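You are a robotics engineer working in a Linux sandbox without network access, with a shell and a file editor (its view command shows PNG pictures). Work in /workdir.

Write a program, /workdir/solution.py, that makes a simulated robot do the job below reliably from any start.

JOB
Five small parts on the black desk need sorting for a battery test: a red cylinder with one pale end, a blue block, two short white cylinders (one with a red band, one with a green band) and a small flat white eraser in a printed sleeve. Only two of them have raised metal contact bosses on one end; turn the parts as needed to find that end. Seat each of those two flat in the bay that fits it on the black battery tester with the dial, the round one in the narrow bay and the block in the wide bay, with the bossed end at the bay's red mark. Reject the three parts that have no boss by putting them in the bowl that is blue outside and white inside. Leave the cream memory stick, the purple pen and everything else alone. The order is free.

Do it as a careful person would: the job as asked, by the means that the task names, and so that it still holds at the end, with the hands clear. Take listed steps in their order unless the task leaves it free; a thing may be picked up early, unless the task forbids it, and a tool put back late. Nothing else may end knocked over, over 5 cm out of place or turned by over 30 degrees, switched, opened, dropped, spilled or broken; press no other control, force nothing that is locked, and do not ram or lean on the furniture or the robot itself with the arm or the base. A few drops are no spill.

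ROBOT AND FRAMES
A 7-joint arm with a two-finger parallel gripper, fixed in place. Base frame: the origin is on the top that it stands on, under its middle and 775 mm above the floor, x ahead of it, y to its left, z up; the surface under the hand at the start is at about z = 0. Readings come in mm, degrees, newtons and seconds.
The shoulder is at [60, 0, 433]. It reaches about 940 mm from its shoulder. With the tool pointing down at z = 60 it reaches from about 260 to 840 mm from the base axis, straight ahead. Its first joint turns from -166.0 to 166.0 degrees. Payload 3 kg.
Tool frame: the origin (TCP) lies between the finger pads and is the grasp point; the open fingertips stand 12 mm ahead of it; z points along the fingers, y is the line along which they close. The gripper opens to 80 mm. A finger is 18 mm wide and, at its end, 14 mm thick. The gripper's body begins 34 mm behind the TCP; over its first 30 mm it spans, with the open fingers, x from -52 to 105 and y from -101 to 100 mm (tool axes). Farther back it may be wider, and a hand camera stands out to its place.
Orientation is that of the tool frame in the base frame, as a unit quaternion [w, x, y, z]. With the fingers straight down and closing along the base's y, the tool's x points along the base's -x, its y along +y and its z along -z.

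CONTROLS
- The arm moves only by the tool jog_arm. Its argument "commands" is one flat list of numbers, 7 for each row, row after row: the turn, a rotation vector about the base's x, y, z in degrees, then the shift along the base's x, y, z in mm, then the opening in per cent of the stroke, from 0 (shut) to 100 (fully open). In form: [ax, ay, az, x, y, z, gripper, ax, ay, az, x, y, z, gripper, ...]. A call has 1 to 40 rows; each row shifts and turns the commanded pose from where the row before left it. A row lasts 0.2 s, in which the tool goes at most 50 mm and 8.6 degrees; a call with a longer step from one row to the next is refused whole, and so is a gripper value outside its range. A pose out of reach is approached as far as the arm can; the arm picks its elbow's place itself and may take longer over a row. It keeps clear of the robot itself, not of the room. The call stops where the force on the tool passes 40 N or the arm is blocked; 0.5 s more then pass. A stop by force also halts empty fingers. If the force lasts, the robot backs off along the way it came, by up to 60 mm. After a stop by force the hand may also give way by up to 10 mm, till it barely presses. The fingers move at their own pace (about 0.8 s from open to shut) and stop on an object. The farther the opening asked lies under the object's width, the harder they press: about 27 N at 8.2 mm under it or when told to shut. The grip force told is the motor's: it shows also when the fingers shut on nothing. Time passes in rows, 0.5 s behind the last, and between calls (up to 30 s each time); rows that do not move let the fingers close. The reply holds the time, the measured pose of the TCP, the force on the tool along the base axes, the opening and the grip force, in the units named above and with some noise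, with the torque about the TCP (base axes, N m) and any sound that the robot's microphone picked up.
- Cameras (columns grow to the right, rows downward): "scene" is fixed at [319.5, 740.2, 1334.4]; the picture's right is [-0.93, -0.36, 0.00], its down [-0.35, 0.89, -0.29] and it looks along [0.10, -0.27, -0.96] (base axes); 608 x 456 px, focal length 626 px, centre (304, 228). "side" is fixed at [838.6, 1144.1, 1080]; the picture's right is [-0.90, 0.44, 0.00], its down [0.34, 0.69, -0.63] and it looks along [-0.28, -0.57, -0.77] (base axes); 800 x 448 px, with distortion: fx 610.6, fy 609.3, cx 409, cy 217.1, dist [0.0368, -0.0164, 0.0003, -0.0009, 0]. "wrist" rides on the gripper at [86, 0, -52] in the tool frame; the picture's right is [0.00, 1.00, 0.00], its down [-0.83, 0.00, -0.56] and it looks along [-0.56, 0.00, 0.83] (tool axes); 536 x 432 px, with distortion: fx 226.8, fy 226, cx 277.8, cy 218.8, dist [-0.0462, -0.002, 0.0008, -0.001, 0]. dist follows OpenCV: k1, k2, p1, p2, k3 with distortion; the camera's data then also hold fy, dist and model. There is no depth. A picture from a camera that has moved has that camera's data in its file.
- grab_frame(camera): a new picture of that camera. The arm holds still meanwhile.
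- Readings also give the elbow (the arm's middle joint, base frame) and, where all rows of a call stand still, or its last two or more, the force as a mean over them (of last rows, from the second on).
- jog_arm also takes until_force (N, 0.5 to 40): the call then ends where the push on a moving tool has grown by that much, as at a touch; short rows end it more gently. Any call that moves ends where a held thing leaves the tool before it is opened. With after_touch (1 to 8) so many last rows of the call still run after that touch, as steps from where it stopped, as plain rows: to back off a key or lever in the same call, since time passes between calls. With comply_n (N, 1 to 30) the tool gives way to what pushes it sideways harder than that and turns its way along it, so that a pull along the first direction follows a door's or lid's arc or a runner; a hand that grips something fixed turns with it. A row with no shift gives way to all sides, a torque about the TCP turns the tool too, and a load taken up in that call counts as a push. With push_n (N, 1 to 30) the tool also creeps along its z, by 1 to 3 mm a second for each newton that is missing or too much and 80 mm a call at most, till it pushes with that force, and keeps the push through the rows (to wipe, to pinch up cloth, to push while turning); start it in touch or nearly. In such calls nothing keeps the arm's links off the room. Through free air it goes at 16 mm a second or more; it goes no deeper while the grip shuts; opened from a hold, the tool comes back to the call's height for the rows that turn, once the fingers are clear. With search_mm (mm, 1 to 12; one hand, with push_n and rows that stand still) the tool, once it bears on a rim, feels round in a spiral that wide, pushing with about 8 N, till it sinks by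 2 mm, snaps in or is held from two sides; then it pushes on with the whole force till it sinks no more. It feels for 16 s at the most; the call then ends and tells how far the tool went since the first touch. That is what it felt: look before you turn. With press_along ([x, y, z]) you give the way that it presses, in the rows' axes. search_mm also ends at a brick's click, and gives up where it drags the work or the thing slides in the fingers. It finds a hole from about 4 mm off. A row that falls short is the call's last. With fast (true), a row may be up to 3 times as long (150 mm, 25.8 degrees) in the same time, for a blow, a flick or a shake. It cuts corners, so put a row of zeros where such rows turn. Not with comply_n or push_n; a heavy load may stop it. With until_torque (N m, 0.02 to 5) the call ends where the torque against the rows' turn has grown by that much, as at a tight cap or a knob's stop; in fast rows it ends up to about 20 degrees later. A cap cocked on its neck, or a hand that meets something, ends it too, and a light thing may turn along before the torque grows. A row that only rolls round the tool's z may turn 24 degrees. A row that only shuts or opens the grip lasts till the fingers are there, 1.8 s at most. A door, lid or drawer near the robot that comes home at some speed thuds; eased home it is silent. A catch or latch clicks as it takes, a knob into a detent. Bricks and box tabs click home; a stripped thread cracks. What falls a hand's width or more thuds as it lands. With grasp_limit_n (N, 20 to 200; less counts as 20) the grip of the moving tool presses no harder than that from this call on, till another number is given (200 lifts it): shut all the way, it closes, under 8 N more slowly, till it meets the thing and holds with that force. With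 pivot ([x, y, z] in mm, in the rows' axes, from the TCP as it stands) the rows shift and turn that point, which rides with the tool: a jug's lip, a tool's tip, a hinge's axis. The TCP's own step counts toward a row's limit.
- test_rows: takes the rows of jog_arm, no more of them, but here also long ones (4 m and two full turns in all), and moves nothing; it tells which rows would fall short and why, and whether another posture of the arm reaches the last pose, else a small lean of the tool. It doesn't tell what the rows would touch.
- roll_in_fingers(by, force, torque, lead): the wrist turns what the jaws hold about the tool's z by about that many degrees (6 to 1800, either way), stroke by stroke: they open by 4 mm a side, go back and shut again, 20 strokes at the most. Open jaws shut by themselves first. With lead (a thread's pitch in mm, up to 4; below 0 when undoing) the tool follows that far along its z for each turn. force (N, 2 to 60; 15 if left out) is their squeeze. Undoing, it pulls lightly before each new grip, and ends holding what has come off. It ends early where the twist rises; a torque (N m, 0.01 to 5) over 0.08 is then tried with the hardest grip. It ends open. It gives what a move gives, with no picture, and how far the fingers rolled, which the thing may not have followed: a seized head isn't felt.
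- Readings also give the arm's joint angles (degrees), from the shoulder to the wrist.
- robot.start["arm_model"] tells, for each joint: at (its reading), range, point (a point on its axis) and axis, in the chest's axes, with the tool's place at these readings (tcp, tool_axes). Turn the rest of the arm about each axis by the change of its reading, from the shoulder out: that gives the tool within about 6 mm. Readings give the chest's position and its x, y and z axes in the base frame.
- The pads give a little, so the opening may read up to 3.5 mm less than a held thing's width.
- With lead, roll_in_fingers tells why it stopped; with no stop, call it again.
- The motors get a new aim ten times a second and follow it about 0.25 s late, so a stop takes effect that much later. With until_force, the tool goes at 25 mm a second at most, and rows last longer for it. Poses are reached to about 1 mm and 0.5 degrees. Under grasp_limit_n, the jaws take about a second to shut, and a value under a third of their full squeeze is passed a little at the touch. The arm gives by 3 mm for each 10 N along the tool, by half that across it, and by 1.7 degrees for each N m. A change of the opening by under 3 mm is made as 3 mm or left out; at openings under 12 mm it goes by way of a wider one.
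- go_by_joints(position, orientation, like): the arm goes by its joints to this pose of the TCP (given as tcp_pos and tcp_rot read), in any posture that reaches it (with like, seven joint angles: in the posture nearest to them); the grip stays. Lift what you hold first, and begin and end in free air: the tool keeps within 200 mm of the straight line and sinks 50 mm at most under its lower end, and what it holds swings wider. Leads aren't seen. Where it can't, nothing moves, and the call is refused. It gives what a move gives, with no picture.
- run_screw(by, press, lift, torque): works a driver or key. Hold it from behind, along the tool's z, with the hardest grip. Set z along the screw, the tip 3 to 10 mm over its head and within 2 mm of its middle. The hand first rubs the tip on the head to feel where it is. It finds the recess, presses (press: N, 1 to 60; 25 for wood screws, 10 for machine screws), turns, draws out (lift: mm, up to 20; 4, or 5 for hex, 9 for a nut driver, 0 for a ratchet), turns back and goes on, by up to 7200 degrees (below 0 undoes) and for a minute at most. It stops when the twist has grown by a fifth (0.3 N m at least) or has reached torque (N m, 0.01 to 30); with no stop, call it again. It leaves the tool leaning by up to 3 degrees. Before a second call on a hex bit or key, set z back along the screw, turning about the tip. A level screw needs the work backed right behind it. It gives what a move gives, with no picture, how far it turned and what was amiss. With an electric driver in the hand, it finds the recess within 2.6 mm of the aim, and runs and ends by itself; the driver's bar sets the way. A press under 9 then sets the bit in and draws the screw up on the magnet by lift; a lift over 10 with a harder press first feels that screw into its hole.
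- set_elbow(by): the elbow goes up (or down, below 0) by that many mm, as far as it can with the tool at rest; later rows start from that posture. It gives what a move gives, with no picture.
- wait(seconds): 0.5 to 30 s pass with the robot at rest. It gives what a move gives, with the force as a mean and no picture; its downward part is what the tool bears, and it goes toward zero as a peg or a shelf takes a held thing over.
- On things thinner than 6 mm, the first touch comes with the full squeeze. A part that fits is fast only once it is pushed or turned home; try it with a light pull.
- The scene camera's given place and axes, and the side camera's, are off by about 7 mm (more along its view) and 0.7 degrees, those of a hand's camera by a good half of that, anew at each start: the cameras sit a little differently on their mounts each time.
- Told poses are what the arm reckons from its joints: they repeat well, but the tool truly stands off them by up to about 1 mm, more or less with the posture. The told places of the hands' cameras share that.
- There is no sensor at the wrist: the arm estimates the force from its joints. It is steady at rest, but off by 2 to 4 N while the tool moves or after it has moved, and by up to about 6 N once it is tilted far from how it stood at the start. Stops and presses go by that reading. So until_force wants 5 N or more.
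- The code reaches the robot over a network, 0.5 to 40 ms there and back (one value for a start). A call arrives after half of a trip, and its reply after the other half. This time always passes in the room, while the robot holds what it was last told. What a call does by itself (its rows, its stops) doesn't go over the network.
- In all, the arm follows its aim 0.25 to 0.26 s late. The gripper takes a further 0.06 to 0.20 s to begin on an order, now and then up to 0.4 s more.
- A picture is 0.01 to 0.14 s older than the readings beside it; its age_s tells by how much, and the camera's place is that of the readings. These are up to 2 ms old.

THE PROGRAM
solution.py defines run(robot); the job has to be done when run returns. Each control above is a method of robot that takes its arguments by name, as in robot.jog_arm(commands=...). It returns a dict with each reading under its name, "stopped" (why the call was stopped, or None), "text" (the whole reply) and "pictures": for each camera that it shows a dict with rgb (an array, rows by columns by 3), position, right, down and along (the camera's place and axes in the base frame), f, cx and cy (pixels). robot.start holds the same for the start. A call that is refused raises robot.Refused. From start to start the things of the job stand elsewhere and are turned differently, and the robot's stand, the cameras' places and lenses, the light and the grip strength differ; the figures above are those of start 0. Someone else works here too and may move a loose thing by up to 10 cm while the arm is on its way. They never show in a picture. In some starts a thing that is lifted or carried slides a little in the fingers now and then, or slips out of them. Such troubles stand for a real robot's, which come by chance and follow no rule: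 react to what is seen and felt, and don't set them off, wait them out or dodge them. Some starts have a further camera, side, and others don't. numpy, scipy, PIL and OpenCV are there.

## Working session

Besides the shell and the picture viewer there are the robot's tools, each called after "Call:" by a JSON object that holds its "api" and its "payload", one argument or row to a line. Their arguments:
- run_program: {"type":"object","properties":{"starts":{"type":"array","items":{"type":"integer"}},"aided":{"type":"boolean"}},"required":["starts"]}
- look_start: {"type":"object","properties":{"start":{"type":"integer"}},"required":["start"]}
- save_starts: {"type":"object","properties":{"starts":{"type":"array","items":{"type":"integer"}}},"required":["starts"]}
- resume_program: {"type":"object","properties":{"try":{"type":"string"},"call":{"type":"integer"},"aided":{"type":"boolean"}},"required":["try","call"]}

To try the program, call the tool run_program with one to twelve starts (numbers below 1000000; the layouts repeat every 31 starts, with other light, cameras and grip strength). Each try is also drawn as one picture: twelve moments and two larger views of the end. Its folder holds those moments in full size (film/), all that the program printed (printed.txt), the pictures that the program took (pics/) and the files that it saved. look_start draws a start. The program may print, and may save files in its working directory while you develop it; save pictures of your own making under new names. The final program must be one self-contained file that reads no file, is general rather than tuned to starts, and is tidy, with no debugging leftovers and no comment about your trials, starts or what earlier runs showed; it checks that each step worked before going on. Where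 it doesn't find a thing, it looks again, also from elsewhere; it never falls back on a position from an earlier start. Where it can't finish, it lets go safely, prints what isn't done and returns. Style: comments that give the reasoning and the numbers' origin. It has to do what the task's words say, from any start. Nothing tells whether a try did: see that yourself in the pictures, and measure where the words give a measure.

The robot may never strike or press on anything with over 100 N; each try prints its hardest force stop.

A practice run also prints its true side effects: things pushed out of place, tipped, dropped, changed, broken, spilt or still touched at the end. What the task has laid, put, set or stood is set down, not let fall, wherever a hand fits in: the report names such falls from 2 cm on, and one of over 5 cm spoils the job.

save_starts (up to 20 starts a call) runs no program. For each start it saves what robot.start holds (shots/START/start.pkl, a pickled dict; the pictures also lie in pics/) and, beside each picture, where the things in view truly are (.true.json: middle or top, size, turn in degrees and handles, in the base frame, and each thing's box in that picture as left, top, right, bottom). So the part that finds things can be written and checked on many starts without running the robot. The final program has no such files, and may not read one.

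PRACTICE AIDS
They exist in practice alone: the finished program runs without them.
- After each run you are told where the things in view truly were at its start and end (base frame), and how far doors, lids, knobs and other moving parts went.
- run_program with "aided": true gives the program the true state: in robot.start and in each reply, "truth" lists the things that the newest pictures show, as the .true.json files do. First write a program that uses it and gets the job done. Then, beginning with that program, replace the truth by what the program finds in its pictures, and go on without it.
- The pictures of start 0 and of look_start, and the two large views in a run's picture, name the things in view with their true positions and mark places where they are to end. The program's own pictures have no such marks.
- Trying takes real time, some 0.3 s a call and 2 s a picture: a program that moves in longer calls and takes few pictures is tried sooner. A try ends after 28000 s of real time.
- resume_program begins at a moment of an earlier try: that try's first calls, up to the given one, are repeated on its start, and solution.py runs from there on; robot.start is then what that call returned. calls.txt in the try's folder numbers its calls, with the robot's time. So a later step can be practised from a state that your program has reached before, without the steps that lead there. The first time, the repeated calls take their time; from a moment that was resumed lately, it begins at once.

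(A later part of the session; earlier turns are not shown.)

View /workdir/dev/m606.png

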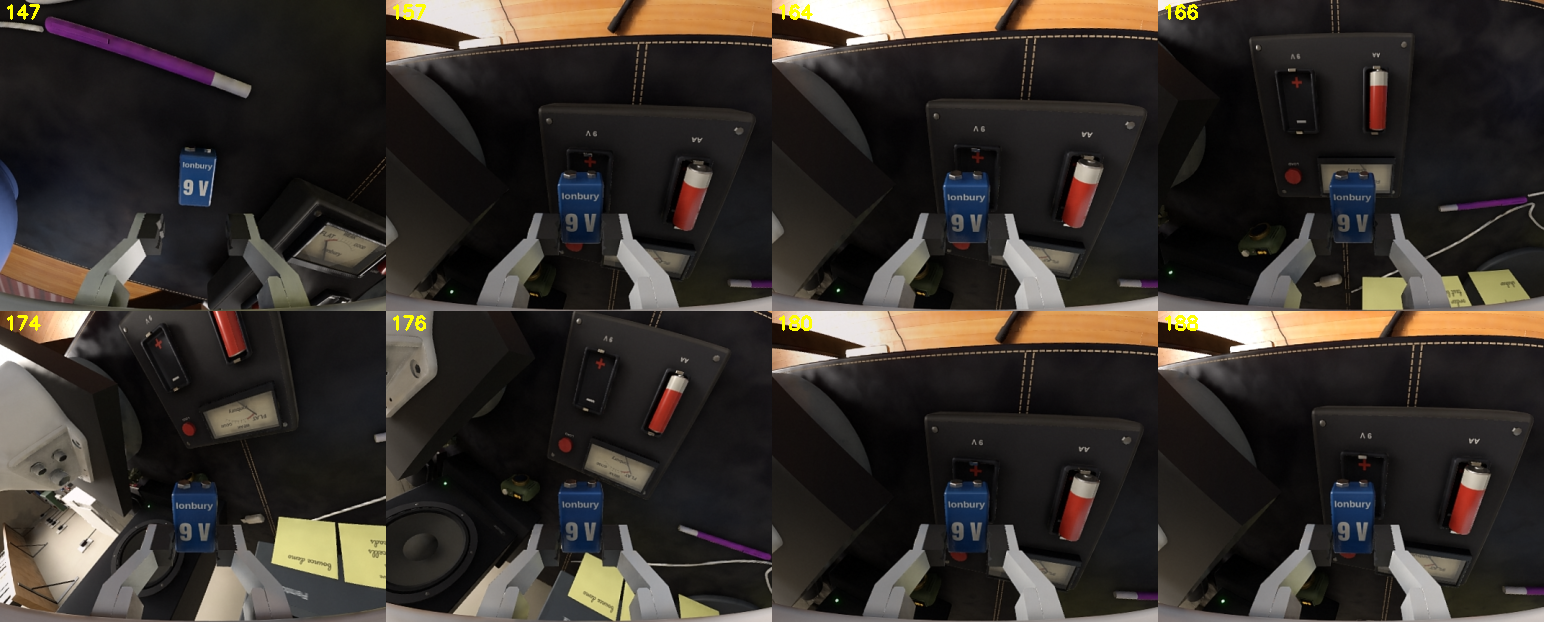

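Call:
{"api": "run_program", "payload": {
  "starts": [651,653,654,656,657,659,660,661,664,666]
}}

```text
start 651: the program ran to its end; ended at 310 s after 143 calls; force stops 0; side effects: none; picture: runs/055_start651/film.png
truly, at the start (base frame, mm): aa cell middle [526.0, 565.0, 7.0], turned 25.0 degrees; tester cell bay top [434.0, 443.0, 37.0], turned -135.0 degrees; nine volt battery middle [566.0, 464.0, 9.0], turned 65.0 degrees; tester nine volt bay top [383.0, 392.0, 37.0], turned -135.0 degrees; cartridge fuse middle [595.0, 537.0, 5.0], turned -135.0 degrees; cereal bowl middle [629.0, 658.0, 34.0], turned -135.0 degrees; cartridge fuse middle [442.0, 553.0, 5.0], turned -115.0 degrees; eraser middle [562.0, 221.0, 4.0], turned -99.0 degrees; computer power button middle [602.0, 219.0, 239.0], slid to -0.0 (shut 0.0, open 3.0); right speaker middle [496.0, 10.0, 193.0], turned -155.0 degrees; camera record button middle [451.0, 182.0, 45.0], slid to -0.0 (shut 0.0, open 3.0); pocket camera middle [456.0, 194.0, 21.0], turned -129.0 degrees; battery tester button middle [427.0, 325.0, 38.0], slid to -0.0 (shut 0.0, open 3.0); sticky note middle [641.0, 274.0, 69.0], turned -135.0 degrees; battery tester middle [424.0, 396.0, 23.0], turned -135.0 degrees; speaker pad middle [489.0, 25.0, 22.0], turned -155.0 degrees
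truly, at the end (base frame, mm): aa cell middle [435.0, 442.0, 46.0], turned -135.0 degrees; tester cell bay top [434.0, 443.0, 37.0], turned -135.0 degrees; nine volt battery middle [384.0, 391.0, 48.0], turned -135.0 degrees; tester nine volt bay top [383.0, 392.0, 37.0], turned -135.0 degrees; cartridge fuse middle [642.0, 679.0, 13.0], turned 59.0 degrees; cereal bowl middle [629.0, 658.0, 34.0], turned -135.0 degrees; cartridge fuse middle [646.0, 648.0, 13.0], turned 170.0 degrees; eraser middle [614.0, 656.0, 12.0], turned -8.0 degrees; battery tester middle [424.0, 396.0, 23.0], turned -135.0 degrees; battery tester button middle [427.0, 325.0, 38.0], slid to -0.0 (shut 0.0, open 3.0); pen middle [653.0, 460.0, 5.0], turned -129.0 degrees; sticky note middle [696.0, 330.0, 70.0], turned -135.0 degrees; sticky note middle [641.0, 274.0, 69.0], turned -135.0 degrees; white charging cord middle [733.0, 459.0, 2.0]; sticky note middle [764.0, 397.0, 62.0], turned -135.0 degrees; middle desk drawer middle [675.0, 621.0, -89.0], slid to 0.0 (shut 0.0, open 312.0)
truly, parts that move: computer power button slides from 0 (shut) to 3 (open) mm: -0 at the start, -0 to -0 on the way, -0 at the end; camera record button slides from 0 (shut) to 3 (open) mm: -0 at the start, -0 to -0 on the way, -0 at the end; battery tester button slides from 0 (shut) to 3 (open) mm: -0 at the start, -0 to -0 on the way, -0 at the end; right desk drawer slides from 0 (shut) to 312 (open) mm: 0 at the start, 0 to 0 on the way, 0 at the end; battery tester needle turns from 0 (shut) to 76 (open) degrees: -0 at the start, -0 to -0 on the way, -0 at the end; middle desk drawer slides from 0 (shut) to 312 (open) mm: 0 at the start, 0 to 0 on the way, 0 at the end; piano a sharp one key slides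 from 0 (shut) to 9 (open) mm: -0 at the start, -0 to -0 on the way, -0 at the end; piano a one key slides from 0 (shut) to 9 (open) mm: -0 at the start, -0 to -0 on the way, -0 at the end

start 653: the program ran to its end; ended at 297 s after 143 calls; force stops 0; side effects: none; picture: runs/055_start653/film.png
truly, at the start (base frame, mm): aa cell middle [353.0, -314.0, 7.0], turned -65.0 degrees; tester cell bay top [231.0, -222.0, 37.0], turned 135.0 degrees; nine volt battery middle [251.0, -354.0, 9.0], turned -25.0 degrees; tester nine volt bay top [180.0, -171.0, 37.0], turned 135.0 degrees; cartridge fuse middle [325.0, -383.0, 5.0], turned 135.0 degrees; cereal bowl middle [445.0, -417.0, 34.0], turned 135.0 degrees; cartridge fuse middle [340.0, -230.0, 5.0], turned 155.0 degrees; eraser middle [21.0, -367.0, 4.0], turned -174.0 degrees
truly, at the end (base frame, mm): aa cell middle [231.0, -224.0, 46.0], turned 135.0 degrees; tester cell bay top [231.0, -222.0, 37.0], turned 135.0 degrees; nine volt battery middle [181.0, -172.0, 48.0], turned 135.0 degrees; tester nine volt bay top [180.0, -171.0, 37.0], turned 135.0 degrees; cartridge fuse middle [467.0, -427.0, 13.0], turned 155.0 degrees; cereal bowl middle [445.0, -417.0, 34.0], turned 135.0 degrees; cartridge fuse middle [438.0, -412.0, 13.0], turned 106.0 degrees; eraser middle [444.0, -421.0, 18.0], turned -50.0 degrees; pen middle [248.0, -441.0, 5.0], turned 141.0 degrees; headphones middle [497.0, -624.0, 44.0], turned 87.0 degrees; white charging cord middle [246.0, -521.0, 2.0]; middle desk drawer middle [408.0, -463.0, -89.0], slid to 0.0 (shut 0.0, open 312.0); sticky note middle [185.0, -552.0, 62.0], turned 135.0 degrees; sticky note middle [306.0, -672.0, 62.0],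 turned 135.0 degrees; sticky note middle [117.0, -484.0, 70.0], turned 135.0 degrees; battery tester middle [184.0, -212.0, 23.0], turned 135.0 degrees
truly, parts that move: computer power button slides from 0 (shut) to 3 (open) mm: -0 at the start, -0 to -0 on the way, -0 at the end; battery tester button slides from 0 (shut) to 3 (open) mm: -0 at the start, -0 to -0 on the way, -0 at the end; camera record button slides from 0 (shut) to 3 (open) mm: -0 at the start, -0 to -0 on the way, -0 at the end; battery tester needle turns from 0 (shut) to 76 (open) degrees: -0 at the start, -0 to -0 on the way, -0 at the end; right desk drawer slides from 0 (shut) to 312 (open) mm: 0 at the start, 0 to 0 on the way, 0 at the end; middle desk drawer slides from 0 (shut) to 312 (open) mm: 0 at the start, 0 to 0 on the way, 0 at the end; piano a sharp one key slides from 0 (shut) to 9 (open) mm: -0 at the start, -0 to -0 on the way, -0 at the end; piano a one key slides from 0 (shut) to 9 (open) mm: -0 at the start, -0 to -0 on the way, -0 at the end

start 654: the program ran to its end; ended at 367 s after 177 calls; force stops 0; side effects: none; picture: runs/055_start654/film.png
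truly, at the start (base frame, mm): aa cell middle [314.0, 353.0, 7.0], turned 25.0 degrees; tester cell bay top [222.0, 231.0, 37.0], turned -135.0 degrees; nine volt battery middle [354.0, 252.0, 9.0], turned 65.0 degrees; tester nine volt bay top [171.0, 180.0, 37.0], turned -135.0 degrees; cartridge fuse middle [382.0, 325.0, 5.0], turned -135.0 degrees; cereal bowl middle [417.0, 446.0, 34.0], turned -135.0 degrees; cartridge fuse middle [230.0, 340.0, 5.0], turned -115.0 degrees; eraser middle [511.0, 14.0, 4.0], turned -117.0 degrees; computer power button middle [390.0, 6.0, 239.0], slid to -0.0 (shut 0.0, open 3.0); sticky note middle [428.0, 62.0, 69.0], turned -135.0 degrees; sticky note middle [484.0, 118.0, 70.0], turned -135.0 degrees; battery tester button middle [215.0, 113.0, 38.0], slid to -0.0 (shut 0.0, open 3.0); camera record button middle [239.0, -31.0, 45.0], slid to -0.0 (shut 0.0, open 3.0); right speaker middle [284.0, -202.0, 193.0], turned -155.0 degrees; battery tester middle [212.0, 184.0, 23.0], turned -135.0 degrees; pocket camera middle [244.0, -18.0, 21.0], turned -129.0 degrees
truly, at the end (base frame, mm): aa cell middle [223.0, 228.0, 46.0], turned -133.0 degrees; tester cell bay top [222.0, 231.0, 37.0], turned -135.0 degrees; nine volt battery middle [173.0, 180.0, 48.0], turned -134.0 degrees; tester nine volt bay top [171.0, 180.0, 37.0], turned -135.0 degrees; cartridge fuse middle [408.0, 460.0, 13.0], turned -63.0 degrees; cereal bowl middle [417.0, 446.0, 34.0], turned -135.0 degrees; cartridge fuse middle [440.0, 438.0, 13.0], turned 163.0 degrees; eraser middle [421.0, 449.0, 17.0], turned 88.0 degrees; pen middle [441.0, 248.0, 5.0], turned -129.0 degrees; battery tester middle [212.0, 184.0, 23.0], turned -135.0 degrees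; headphones middle [624.0, 497.0, 44.0], turned 177.0 degrees; middle desk drawer middle [463.0, 409.0, -89.0], slid to 0.0 (shut 0.0, open 312.0); white charging cord middle [521.0, 247.0, 2.0]
truly, parts that move: computer power button slides from 0 (shut) to 3 (open) mm: -0 at the start, -0 to -0 on the way, -0 at the end; battery tester button slides from 0 (shut) to 3 (open) mm: -0 at the start, -0 to -0 on the way, -0 at the end; camera record button slides from 0 (shut) to 3 (open) mm: -0 at the start, -0 to -0 on the way, -0 at the end; battery tester needle turns from 0 (shut) to 76 (open) degrees: -0 at the start, -0 to -0 on the way, -0 at the end; right desk drawer slides from 0 (shut) to 312 (open) mm: 0 at the start, 0 to 0 on the way, 0 at the end; middle desk drawer slides from 0 (shut) to 312 (open) mm: 0 at the start, 0 to 0 on the way, 0 at the end

start 656: the program ran to its end; ended at 339 s after 159 calls; force stops 0; side effects: none; picture: runs/055_start656/film.png
truly, at the start (base frame, mm): aa cell middle [314.0, 353.0, 7.0], turned 25.0 degrees; tester cell bay top [222.0, 231.0, 37.0], turned -135.0 degrees; nine volt battery middle [354.0, 252.0, 9.0], turned 65.0 degrees; tester nine volt bay top [171.0, 180.0, 37.0], turned -135.0 degrees; cartridge fuse middle [382.0, 325.0, 5.0], turned -135.0 degrees; cereal bowl middle [417.0, 446.0, 34.0], turned -135.0 degrees; cartridge fuse middle [230.0, 340.0, 5.0], turned -115.0 degrees; eraser middle [508.0, 18.0, 4.0], turned -66.0 degrees; piano a sharp one key middle [-16.0, 658.0, 18.0], slid to -0.0 (shut 0.0, open 9.0)
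truly, at the end (base frame, mm): aa cell middle [223.0, 228.0, 46.0], turned -134.0 degrees; tester cell bay top [222.0, 231.0, 37.0], turned -135.0 degrees; nine volt battery middle [173.0, 179.0, 48.0], turned -135.0 degrees; tester nine volt bay top [171.0, 180.0, 37.0], turned -135.0 degrees; cartridge fuse middle [402.0, 431.0, 13.0], turned 42.0 degrees; cereal bowl middle [417.0, 446.0, 34.0], turned -135.0 degrees; cartridge fuse middle [432.0, 436.0, 13.0], turned 2.0 degrees; eraser middle [419.0, 457.0, 12.0], turned 63.0 degrees; headphones middle [624.0, 497.0, 44.0], turned 177.0 degrees; pen middle [441.0, 248.0, 5.0], turned -129.0 degrees; middle desk drawer middle [463.0, 409.0, -89.0], slid to 0.0 (shut 0.0, open 312.0); white charging cord middle [521.0, 247.0, 2.0]; sticky note middle [672.0, 306.0, 62.0], turned -135.0 degrees; sticky note middle [552.0, 185.0, 62.0], turned -135.0 degrees; sticky note middle [745.0, 378.0, 62.0], turned -135.0 degrees; interface mute button middle [720.0, 680.0, 37.0], slid to -0.0 (shut 0.0, open 3.0)
truly, parts that move: piano a sharp one key slides from 0 (shut) to 9 (open) mm: -0 at the start, -0 to -0 on the way, -0 at the end; middle desk drawer slides from 0 (shut) to 312 (open) mm: 0 at the start, 0 to 0 on the way, 0 at the end; battery tester button slides from 0 (shut) to 3 (open) mm: -0 at the start, -0 to -0 on the way, -0 at the end; computer power button slides from 0 (shut) to 3 (open) mm: -0 at the start, -0 to -0 on the way, -0 at the end; camera record button slides from 0 (shut) to 3 (open) mm: -0 at the start, -0 to -0 on the way, -0 at the end; battery tester needle turns from 0 (shut) to 76 (open) degrees: -0 at the start, -0 to -0 on the way, -0 at the end; interface mute button slides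 from 0 (shut) to 3 (open) mm: -0 at the start, -0 to -0 on the way, -0 at the end; interface line input button slides from 0 (shut) to 3 (open) mm: -0 at the start, -0 to -0 on the way, -0 at the end

start 657: the program ran to its end; ended at 348 s after 161 calls; force stops 0; side effects: none; picture: runs/055_start657/film.png
truly, at the start (base frame, mm): aa cell middle [314.0, 353.0, 7.0], turned 25.0 degrees; tester cell bay top [222.0, 231.0, 37.0], turned -135.0 degrees; nine volt battery middle [354.0, 252.0, 9.0], turned 65.0 degrees; tester nine volt bay top [171.0, 180.0, 37.0], turned -135.0 degrees; cartridge fuse middle [382.0, 325.0, 5.0], turned -135.0 degrees; cereal bowl middle [417.0, 446.0, 34.0], turned -135.0 degrees; cartridge fuse middle [230.0, 340.0, 5.0], turned -115.0 degrees; eraser middle [581.0, 74.0, 4.0], turned -30.0 degrees; pen middle [441.0, 248.0, 5.0], turned -129.0 degrees; white charging cord middle [521.0, 247.0, 2.0]; sticky note middle [552.0, 185.0, 62.0], turned -135.0 degrees; headphones middle [624.0, 497.0, 44.0], turned 177.0 degrees; sticky note middle [484.0, 118.0, 70.0], turned -135.0 degrees; battery tester middle [212.0, 184.0, 23.0], turned -135.0 degrees; sticky note middle [672.0, 306.0, 62.0], turned -135.0 degrees; computer power button middle [390.0, 6.0, 239.0], slid to -0.0 (shut 0.0, open 3.0)
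truly, at the end (base frame, mm): aa cell middle [222.0, 227.0, 46.0], turned -135.0 degrees; tester cell bay top [222.0, 231.0, 37.0], turned -135.0 degrees; nine volt battery middle [172.0, 180.0, 48.0], turned -135.0 degrees; tester nine volt bay top [171.0, 180.0, 37.0], turned -135.0 degrees; cartridge fuse middle [408.0, 464.0, 13.0], turned -64.0 degrees; cereal bowl middle [417.0, 446.0, 34.0], turned -135.0 degrees; cartridge fuse middle [433.0, 435.0, 13.0], turned -10.0 degrees; eraser middle [410.0, 446.0, 12.0], turned -144.0 degrees; headphones middle [624.0, 497.0, 44.0], turned 177.0 degrees; pen middle [441.0, 248.0, 5.0], turned -129.0 degrees; middle desk drawer middle [463.0, 409.0, -89.0], slid to 0.0 (shut 0.0, open 312.0); white charging cord middle [521.0, 247.0, 2.0]; sticky note middle [672.0, 306.0, 62.0], turned -135.0 degrees; sticky note middle [552.0, 185.0, 62.0], turned -135.0 degrees; sticky note middle [745.0, 378.0, 62.0], turned -135.0 degrees; sticky note middle [484.0, 118.0, 70.0], turned -135.0 degrees
truly, parts that move: computer power button slides from 0 (shut) to 3 (open) mm: -0 at the start, -0 to -0 on the way, -0 at the end; middle desk drawer slides from 0 (shut) to 312 (open) mm: 0 at the start, 0 to 0 on the way, 0 at the end; battery tester button slides from 0 (shut) to 3 (open) mm: -0 at the start, -0 to -0 on the way, -0 at the end; camera record button slides from 0 (shut) to 3 (open) mm: -0 at the start, -0 to -0 on the way, -0 at the end; battery tester needle turns from 0 (shut) to 76 (open) degrees: -0 at the start, -0 to -0 on the way, -0 at the end; piano a sharp one key slides from 0 (shut) to 9 (open) mm: -0 at the start, -0 to -0 on the way, -0 at the end; piano a one key slides from 0 (shut) to 9 (open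) mm: -0 at the start, -0 to -0 on the way, -0 at the end; piano c sharp two key slides from 0 (shut) to 9 (open) mm: -0 at the start, -0 to -0 on the way, -0 at the end

start 659: the program ran to its end; ended at 415 s after 188 calls; force stops 0; side effects: none; picture: runs/055_start659/film.png
truly, at the start (base frame, mm): aa cell middle [314.0, 353.0, 7.0], turned 25.0 degrees; tester cell bay top [222.0, 231.0, 37.0], turned -135.0 degrees; nine volt battery middle [354.0, 251.0, 9.0], turned 65.0 degrees; tester nine volt bay top [171.0, 180.0, 37.0], turned -135.0 degrees; cartridge fuse middle [383.0, 325.0, 5.0], turned -135.0 degrees; cereal bowl middle [417.0, 445.0, 34.0], turned -135.0 degrees; cartridge fuse middle [230.0, 340.0, 5.0], turned -115.0 degrees; eraser middle [589.0, 12.0, 4.0], turned 1.0 degrees; battery tester middle [212.0, 184.0, 23.0], turned -135.0 degrees; piano a sharp one key middle [-16.0, 658.0, 18.0], slid to -0.0 (shut 0.0, open 9.0); piano c sharp two key middle [-57.0, 651.0, 18.0], slid to -0.0 (shut 0.0, open 9.0); battery tester button middle [215.0, 113.0, 38.0], slid to -0.0 (shut 0.0, open 3.0); piano a one key middle [-6.0, 690.0, 6.0], slid to -0.0 (shut 0.0, open 9.0); piano d sharp two key middle [-84.0, 646.0, 18.0], slid to -0.0 (shut 0.0, open 9.0); piano b one key middle [-33.0, 692.0, 6.0], slid to -0.0 (shut 0.0, open 9.0); pen middle [441.0, 248.0, 5.0], turned -129.0 degrees
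truly, at the end (base frame, mm): aa cell middle [223.0, 228.0, 46.0], turned -133.0 degrees; tester cell bay top [222.0, 231.0, 37.0], turned -135.0 degrees; nine volt battery middle [171.0, 180.0, 48.0], turned -135.0 degrees; tester nine volt bay top [171.0, 180.0, 37.0], turned -135.0 degrees; cartridge fuse middle [393.0, 438.0, 13.0], turned 19.0 degrees; cereal bowl middle [417.0, 445.0, 34.0], turned -135.0 degrees; cartridge fuse middle [437.0, 455.0, 13.0], turned -163.0 degrees; eraser middle [412.0, 457.0, 15.0], turned -110.0 degrees; pen middle [441.0, 248.0, 5.0], turned -129.0 degrees; battery tester middle [212.0, 184.0, 23.0], turned -135.0 degrees; white charging cord middle [521.0, 246.0, 2.0]; battery tester button middle [215.0, 113.0, 38.0], slid to -0.0 (shut 0.0, open 3.0); middle desk drawer middle [463.0, 408.0, -89.0], slid to 0.0 (shut 0.0, open 312.0); sticky note middle [552.0, 185.0, 62.0], turned -135.0 degrees; sticky note middle [484.0, 117.0, 70.0], turned -135.0 degrees; headphones middle [624.0, 497.0, 44.0], turned 177.0 degrees
truly, parts that move: piano a sharp one key slides from 0 (shut) to 9 (open) mm: -0 at the start, -0 to -0 on the way, -0 at the end; piano c sharp two key slides from 0 (shut) to 9 (open) mm: -0 at the start, -0 to -0 on the way, -0 at the end; battery tester button slides from 0 (shut) to 3 (open) mm: -0 at the start, -0 to -0 on the way, -0 at the end; piano a one key slides from 0 (shut) to 9 (open) mm: -0 at the start, -0 to -0 on the way, -0 at the end; piano d sharp two key slides from 0 (shut) to 9 (open) mm: -0 at the start, -0 to -0 on the way, -0 at the end; piano b one key slides from 0 (shut) to 9 (open) mm: -0 at the start, -0 to -0 on the way, -0 at the end; middle desk drawer slides from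 0 (shut) to 312 (open) mm: 0 at the start, 0 to 0 on the way, 0 at the end; camera record button slides from 0 (shut) to 3 (open) mm: -0 at the start, -0 to -0 on the way, -0 at the end
Trouble with the red cylinder: the tester's marks could not be made out.

start 660: the program ran to its end; ended at 310 s after 141 calls; force stops 0; side effects: none; picture: runs/055_start660/film.png
truly, at the start (base frame, mm): aa cell middle [314.0, 353.0, 7.0], turned 25.0 degrees; tester cell bay top [222.0, 231.0, 37.0], turned -135.0 degrees; nine volt battery middle [354.0, 252.0, 9.0], turned 65.0 degrees; tester nine volt bay top [171.0, 180.0, 37.0], turned -135.0 degrees; cartridge fuse middle [382.0, 325.0, 5.0], turned -135.0 degrees; cereal bowl middle [417.0, 446.0, 34.0], turned -135.0 degrees; cartridge fuse middle [230.0, 340.0, 5.0], turned -115.0 degrees; eraser middle [434.0, 144.0, 4.0], turned -75.0 degrees; computer power button middle [390.0, 6.0, 239.0], slid to -0.0 (shut 0.0, open 3.0); sticky note middle [552.0, 185.0, 62.0], turned -135.0 degrees; sticky note middle [484.0, 118.0, 70.0], turned -135.0 degrees; pen middle [441.0, 248.0, 5.0], turned -129.0 degrees; white charging cord middle [521.0, 247.0, 2.0]; sticky note middle [672.0, 306.0, 62.0], turned -135.0 degrees; sticky note middle [428.0, 62.0, 69.0], turned -135.0 degrees; battery tester middle [212.0, 184.0, 23.0], turned -135.0 degrees
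truly, at the end (base frame, mm): aa cell middle [225.0, 230.0, 46.0], turned -135.0 degrees; tester cell bay top [222.0, 231.0, 37.0], turned -135.0 degrees; nine volt battery middle [171.0, 180.0, 48.0], turned -135.0 degrees; tester nine volt bay top [171.0, 180.0, 37.0], turned -135.0 degrees; cartridge fuse middle [427.0, 451.0, 13.0], turned -62.0 degrees; cereal bowl middle [417.0, 446.0, 34.0], turned -135.0 degrees; cartridge fuse middle [444.0, 441.0, 15.0], turned 165.0 degrees; eraser middle [416.0, 443.0, 21.0], turned -3.0 degrees; headphones middle [624.0, 497.0, 44.0], turned 177.0 degrees; pen middle [441.0, 248.0, 5.0], turned -129.0 degrees; middle desk drawer middle [463.0, 409.0, -89.0], slid to 0.0 (shut 0.0, open 312.0); white charging cord middle [521.0, 247.0, 2.0]; sticky note middle [672.0, 306.0, 62.0], turned -135.0 degrees; sticky note middle [552.0, 185.0, 62.0], turned -135.0 degrees; sticky note middle [745.0, 378.0, 62.0], turned -135.0 degrees; battery tester middle [212.0, 184.0, 23.0], turned -135.0 degrees
truly, parts that move: computer power button slides from 0 (shut) to 3 (open) mm: -0 at the start, -0 to -0 on the way, -0 at the end; battery tester button slides from 0 (shut) to 3 (open) mm: -0 at the start, -0 to -0 on the way, -0 at the end; battery tester needle turns from 0 (shut) to 76 (open) degrees: -0 at the start, -0 to -0 on the way, -0 at the end; camera record button slides from 0 (shut) to 3 (open) mm: -0 at the start, -0 to -0 on the way, -0 at the end; middle desk drawer slides from 0 (shut) to 312 (open) mm: 0 at the start, 0 to 0 on the way, 0 at the end; right desk drawer slides from 0 (shut) to 312 (open) mm: 0 at the start, 0 to 0 on the way, 0 at the end

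start 661: the program ran to its end; ended at 290 s after 149 calls; force stops 0; side effects: none; picture: runs/055_start661/film.png
truly, at the start (base frame, mm): aa cell middle [353.0, -314.0, 7.0], turned -65.0 degrees; tester cell bay top [231.0, -222.0, 37.0], turned 135.0 degrees; nine volt battery middle [251.0, -354.0, 9.0], turned -25.0 degrees; tester nine volt bay top [180.0, -171.0, 37.0], turned 135.0 degrees; cartridge fuse middle [325.0, -383.0, 5.0], turned 135.0 degrees; cereal bowl middle [445.0, -417.0, 34.0], turned 135.0 degrees; cartridge fuse middle [340.0, -230.0, 5.0], turned 155.0 degrees; eraser middle [129.0, -334.0, 4.0], turned -118.0 degrees
truly, at the end (base frame, mm): aa cell middle [232.0, -223.0, 46.0], turned 135.0 degrees; tester cell bay top [231.0, -222.0, 37.0], turned 135.0 degrees; nine volt battery middle [180.0, -171.0, 48.0], turned 134.0 degrees; tester nine volt bay top [180.0, -171.0, 37.0], turned 135.0 degrees; cartridge fuse middle [433.0, -397.0, 13.0], turned -62.0 degrees; cereal bowl middle [445.0, -417.0, 34.0], turned 135.0 degrees; cartridge fuse middle [444.0, -423.0, 13.0], turned -69.0 degrees; eraser middle [438.0, -410.0, 12.0], turned 28.0 degrees; headphones middle [497.0, -624.0, 44.0], turned 87.0 degrees; pen middle [248.0, -441.0, 5.0], turned 141.0 degrees; white charging cord middle [246.0, -521.0, 2.0]; middle desk drawer middle [408.0, -463.0, -89.0], slid to 0.0 (shut 0.0, open 312.0); sticky note middle [185.0, -552.0, 62.0], turned 135.0 degrees; sticky note middle [306.0, -672.0, 62.0], turned 135.0 degrees; sticky note middle [117.0, -484.0, 70.0], turned 135.0 degrees; battery tester middle [184.0, -212.0, 23.0], turned 135.0 degrees
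truly, parts that move: computer power button slides from 0 (shut) to 3 (open) mm: -0 at the start, -0 to -0 on the way, -0 at the end; battery tester button slides from 0 (shut) to 3 (open) mm: -0 at the start, -0 to -0 on the way, -0 at the end; camera record button slides from 0 (shut) to 3 (open) mm: -0 at the start, -0 to -0 on the way, -0 at the end; battery tester needle turns from 0 (shut) to 76 (open) degrees: -0 at the start, -0 to -0 on the way, -0 at the end; middle desk drawer slides from 0 (shut) to 312 (open) mm: 0 at the start, 0 to 0 on the way, 0 at the end; piano a one key slides from 0 (shut) to 9 (open) mm: -0 at the start, -0 to -0 on the way, -0 at the end; right desk drawer slides from 0 (shut) to 312 (open) mm: 0 at the start, 0 to 0 on the way, 0 at the end

start 664: the program ran to its end; ended at 351 s after 162 calls; force stops 0; side effects: none; picture: runs/055_start664/film.png
truly, at the start (base frame, mm): aa cell middle [314.0, 353.0, 7.0], turned 25.0 degrees; tester cell bay top [222.0, 231.0, 37.0], turned -135.0 degrees; nine volt battery middle [354.0, 252.0, 9.0], turned 65.0 degrees; tester nine volt bay top [171.0, 180.0, 37.0], turned -135.0 degrees; cartridge fuse middle [382.0, 325.0, 5.0], turned -135.0 degrees; cereal bowl middle [417.0, 446.0, 34.0], turned -135.0 degrees; cartridge fuse middle [230.0, 340.0, 5.0], turned -115.0 degrees; eraser middle [609.0, 15.0, 4.0], turned -21.0 degrees; computer power button middle [390.0, 6.0, 239.0], slid to -0.0 (shut 0.0, open 3.0); battery tester middle [212.0, 184.0, 23.0], turned -135.0 degrees; battery tester button middle [215.0, 113.0, 38.0], slid to -0.0 (shut 0.0, open 3.0); pen middle [441.0, 248.0, 5.0], turned -129.0 degrees; sticky note middle [484.0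, 118.0, 70.0], turned -135.0 degrees; sticky note middle [428.0, 62.0, 69.0], turned -135.0 degrees; sticky note middle [552.0, 185.0, 62.0], turned -135.0 degrees
truly, at the end (base frame, mm): aa cell middle [225.0, 230.0, 46.0], turned -134.0 degrees; tester cell bay top [222.0, 231.0, 37.0], turned -135.0 degrees; nine volt battery middle [172.0, 180.0, 48.0], turned -134.0 degrees; tester nine volt bay top [171.0, 180.0, 37.0], turned -135.0 degrees; cartridge fuse middle [417.0, 464.0, 13.0], turned -100.0 degrees; cereal bowl middle [417.0, 446.0, 34.0], turned -135.0 degrees; cartridge fuse middle [405.0, 425.0, 13.0], turned 57.0 degrees; eraser middle [418.0, 447.0, 17.0], turned 78.0 degrees; pen middle [441.0, 248.0, 5.0], turned -129.0 degrees; headphones middle [624.0, 497.0, 44.0], turned 177.0 degrees; white charging cord middle [521.0, 247.0, 2.0]; middle desk drawer middle [463.0, 409.0, -89.0], slid to 0.0 (shut 0.0, open 312.0); battery tester middle [212.0, 184.0, 23.0], turned -135.0 degrees; sticky note middle [552.0, 185.0, 62.0], turned -135.0 degrees; sticky note middle [484.0, 118.0, 70.0], turned -135.0 degrees; sticky note middle [672.0, 306.0, 62.0], turned -135.0 degrees
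truly, parts that move: computer power button slides from 0 (shut) to 3 (open) mm: -0 at the start, -0 to -0 on the way, -0 at the end; battery tester button slides from 0 (shut) to 3 (open) mm: -0 at the start, -0 to -0 on the way, -0 at the end; battery tester needle turns from 0 (shut) to 76 (open) degrees: -0 at the start, -0 to -0 on the way, -0 at the end; camera record button slides from 0 (shut) to 3 (open) mm: -0 at the start, -0 to -0 on the way, -0 at the end; interface mute button slides from 0 (shut) to 3 (open) mm: -0 at the start, -0 to -0 on the way, -0 at the end; interface line input button slides from 0 (shut) to 3 (open) mm: -0 at the start, -0 to -0 on the way, -0 at the end; piano a sharp one key slides from 0 (shut) to 9 (open) mm: -0 at the start, -0 to -0 on the way, -0 at the end; piano a one key slides from 0 (shut) to 9 (open) mm: -0 at the start, -0 to -0 on the way, -0 at the end

start 666: the program ran to its end; ended at 287 s after 144 calls; force stops 0; side effects: none; picture: runs/055_start666/film.png
truly, at the start (base frame, mm): aa cell middle [353.0, -314.0, 7.0], turned -65.0 degrees; tester cell bay top [231.0, -222.0, 37.0], turned 135.0 degrees; nine volt battery middle [251.0, -354.0, 9.0], turned -25.0 degrees; tester nine volt bay top [180.0, -171.0, 37.0], turned 135.0 degrees; cartridge fuse middle [325.0, -383.0, 5.0], turned 135.0 degrees; cereal bowl middle [445.0, -417.0, 34.0], turned 135.0 degrees; cartridge fuse middle [340.0, -230.0, 5.0], turned 155.0 degrees; eraser middle [303.0, -255.0, 4.0], turned -30.0 degrees
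truly, at the end (base frame, mm): aa cell middle [233.0, -223.0, 46.0], turned 135.0 degrees; tester cell bay top [230.0, -222.0, 37.0], turned 135.0 degrees; nine volt battery middle [180.0, -171.0, 48.0], turned 136.0 degrees; tester nine volt bay top [180.0, -171.0, 37.0], turned 135.0 degrees; cartridge fuse middle [428.0, -402.0, 13.0], turned -41.0 degrees; cereal bowl middle [445.0, -417.0, 34.0], turned 135.0 degrees; cartridge fuse middle [450.0, -413.0, 13.0], turned 53.0 degrees; eraser middle [446.0, -425.0, 17.0], turned -91.0 degrees; pen middle [248.0, -441.0, 5.0], turned 141.0 degrees; headphones middle [497.0, -624.0, 44.0], turned 87.0 degrees; white charging cord middle [246.0, -521.0, 2.0]; middle desk drawer middle [408.0, -463.0, -89.0], slid to 0.0 (shut 0.0, open 312.0); battery tester middle [184.0, -212.0, 23.0], turned 135.0 degrees; sticky note middle [185.0, -552.0, 62.0], turned 135.0 degrees; sticky note middle [306.0, -672.0, 62.0], turned 135.0 degrees; sticky note middle [117.0, -484.0, 70.0], turned 135.0 degrees
truly, parts that move: computer power button slides from 0 (shut) to 3 (open) mm: -0 at the start, -0 to -0 on the way, -0 at the end; battery tester button slides from 0 (shut) to 3 (open) mm: -0 at the start, -0 to -0 on the way, -0 at the end; camera record button slides from 0 (shut) to 3 (open) mm: -0 at the start, -0 to -0 on the way, -0 at the end; battery tester needle turns from 0 (shut) to 76 (open) degrees: -0 at the start, -0 to -0 on the way, -0 at the end; middle desk drawer slides from 0 (shut) to 312 (open) mm: 0 at the start, 0 to 0 on the way, 0 at the end; piano a sharp one key slides from 0 (shut) to 9 (open) mm: -0 at the start, -0 to -0 on the way, -0 at the end; right desk drawer slides from 0 (shut)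 to 312 (open) mm: 0 at the start, 0 to 0 on the way, 0 at the end
```

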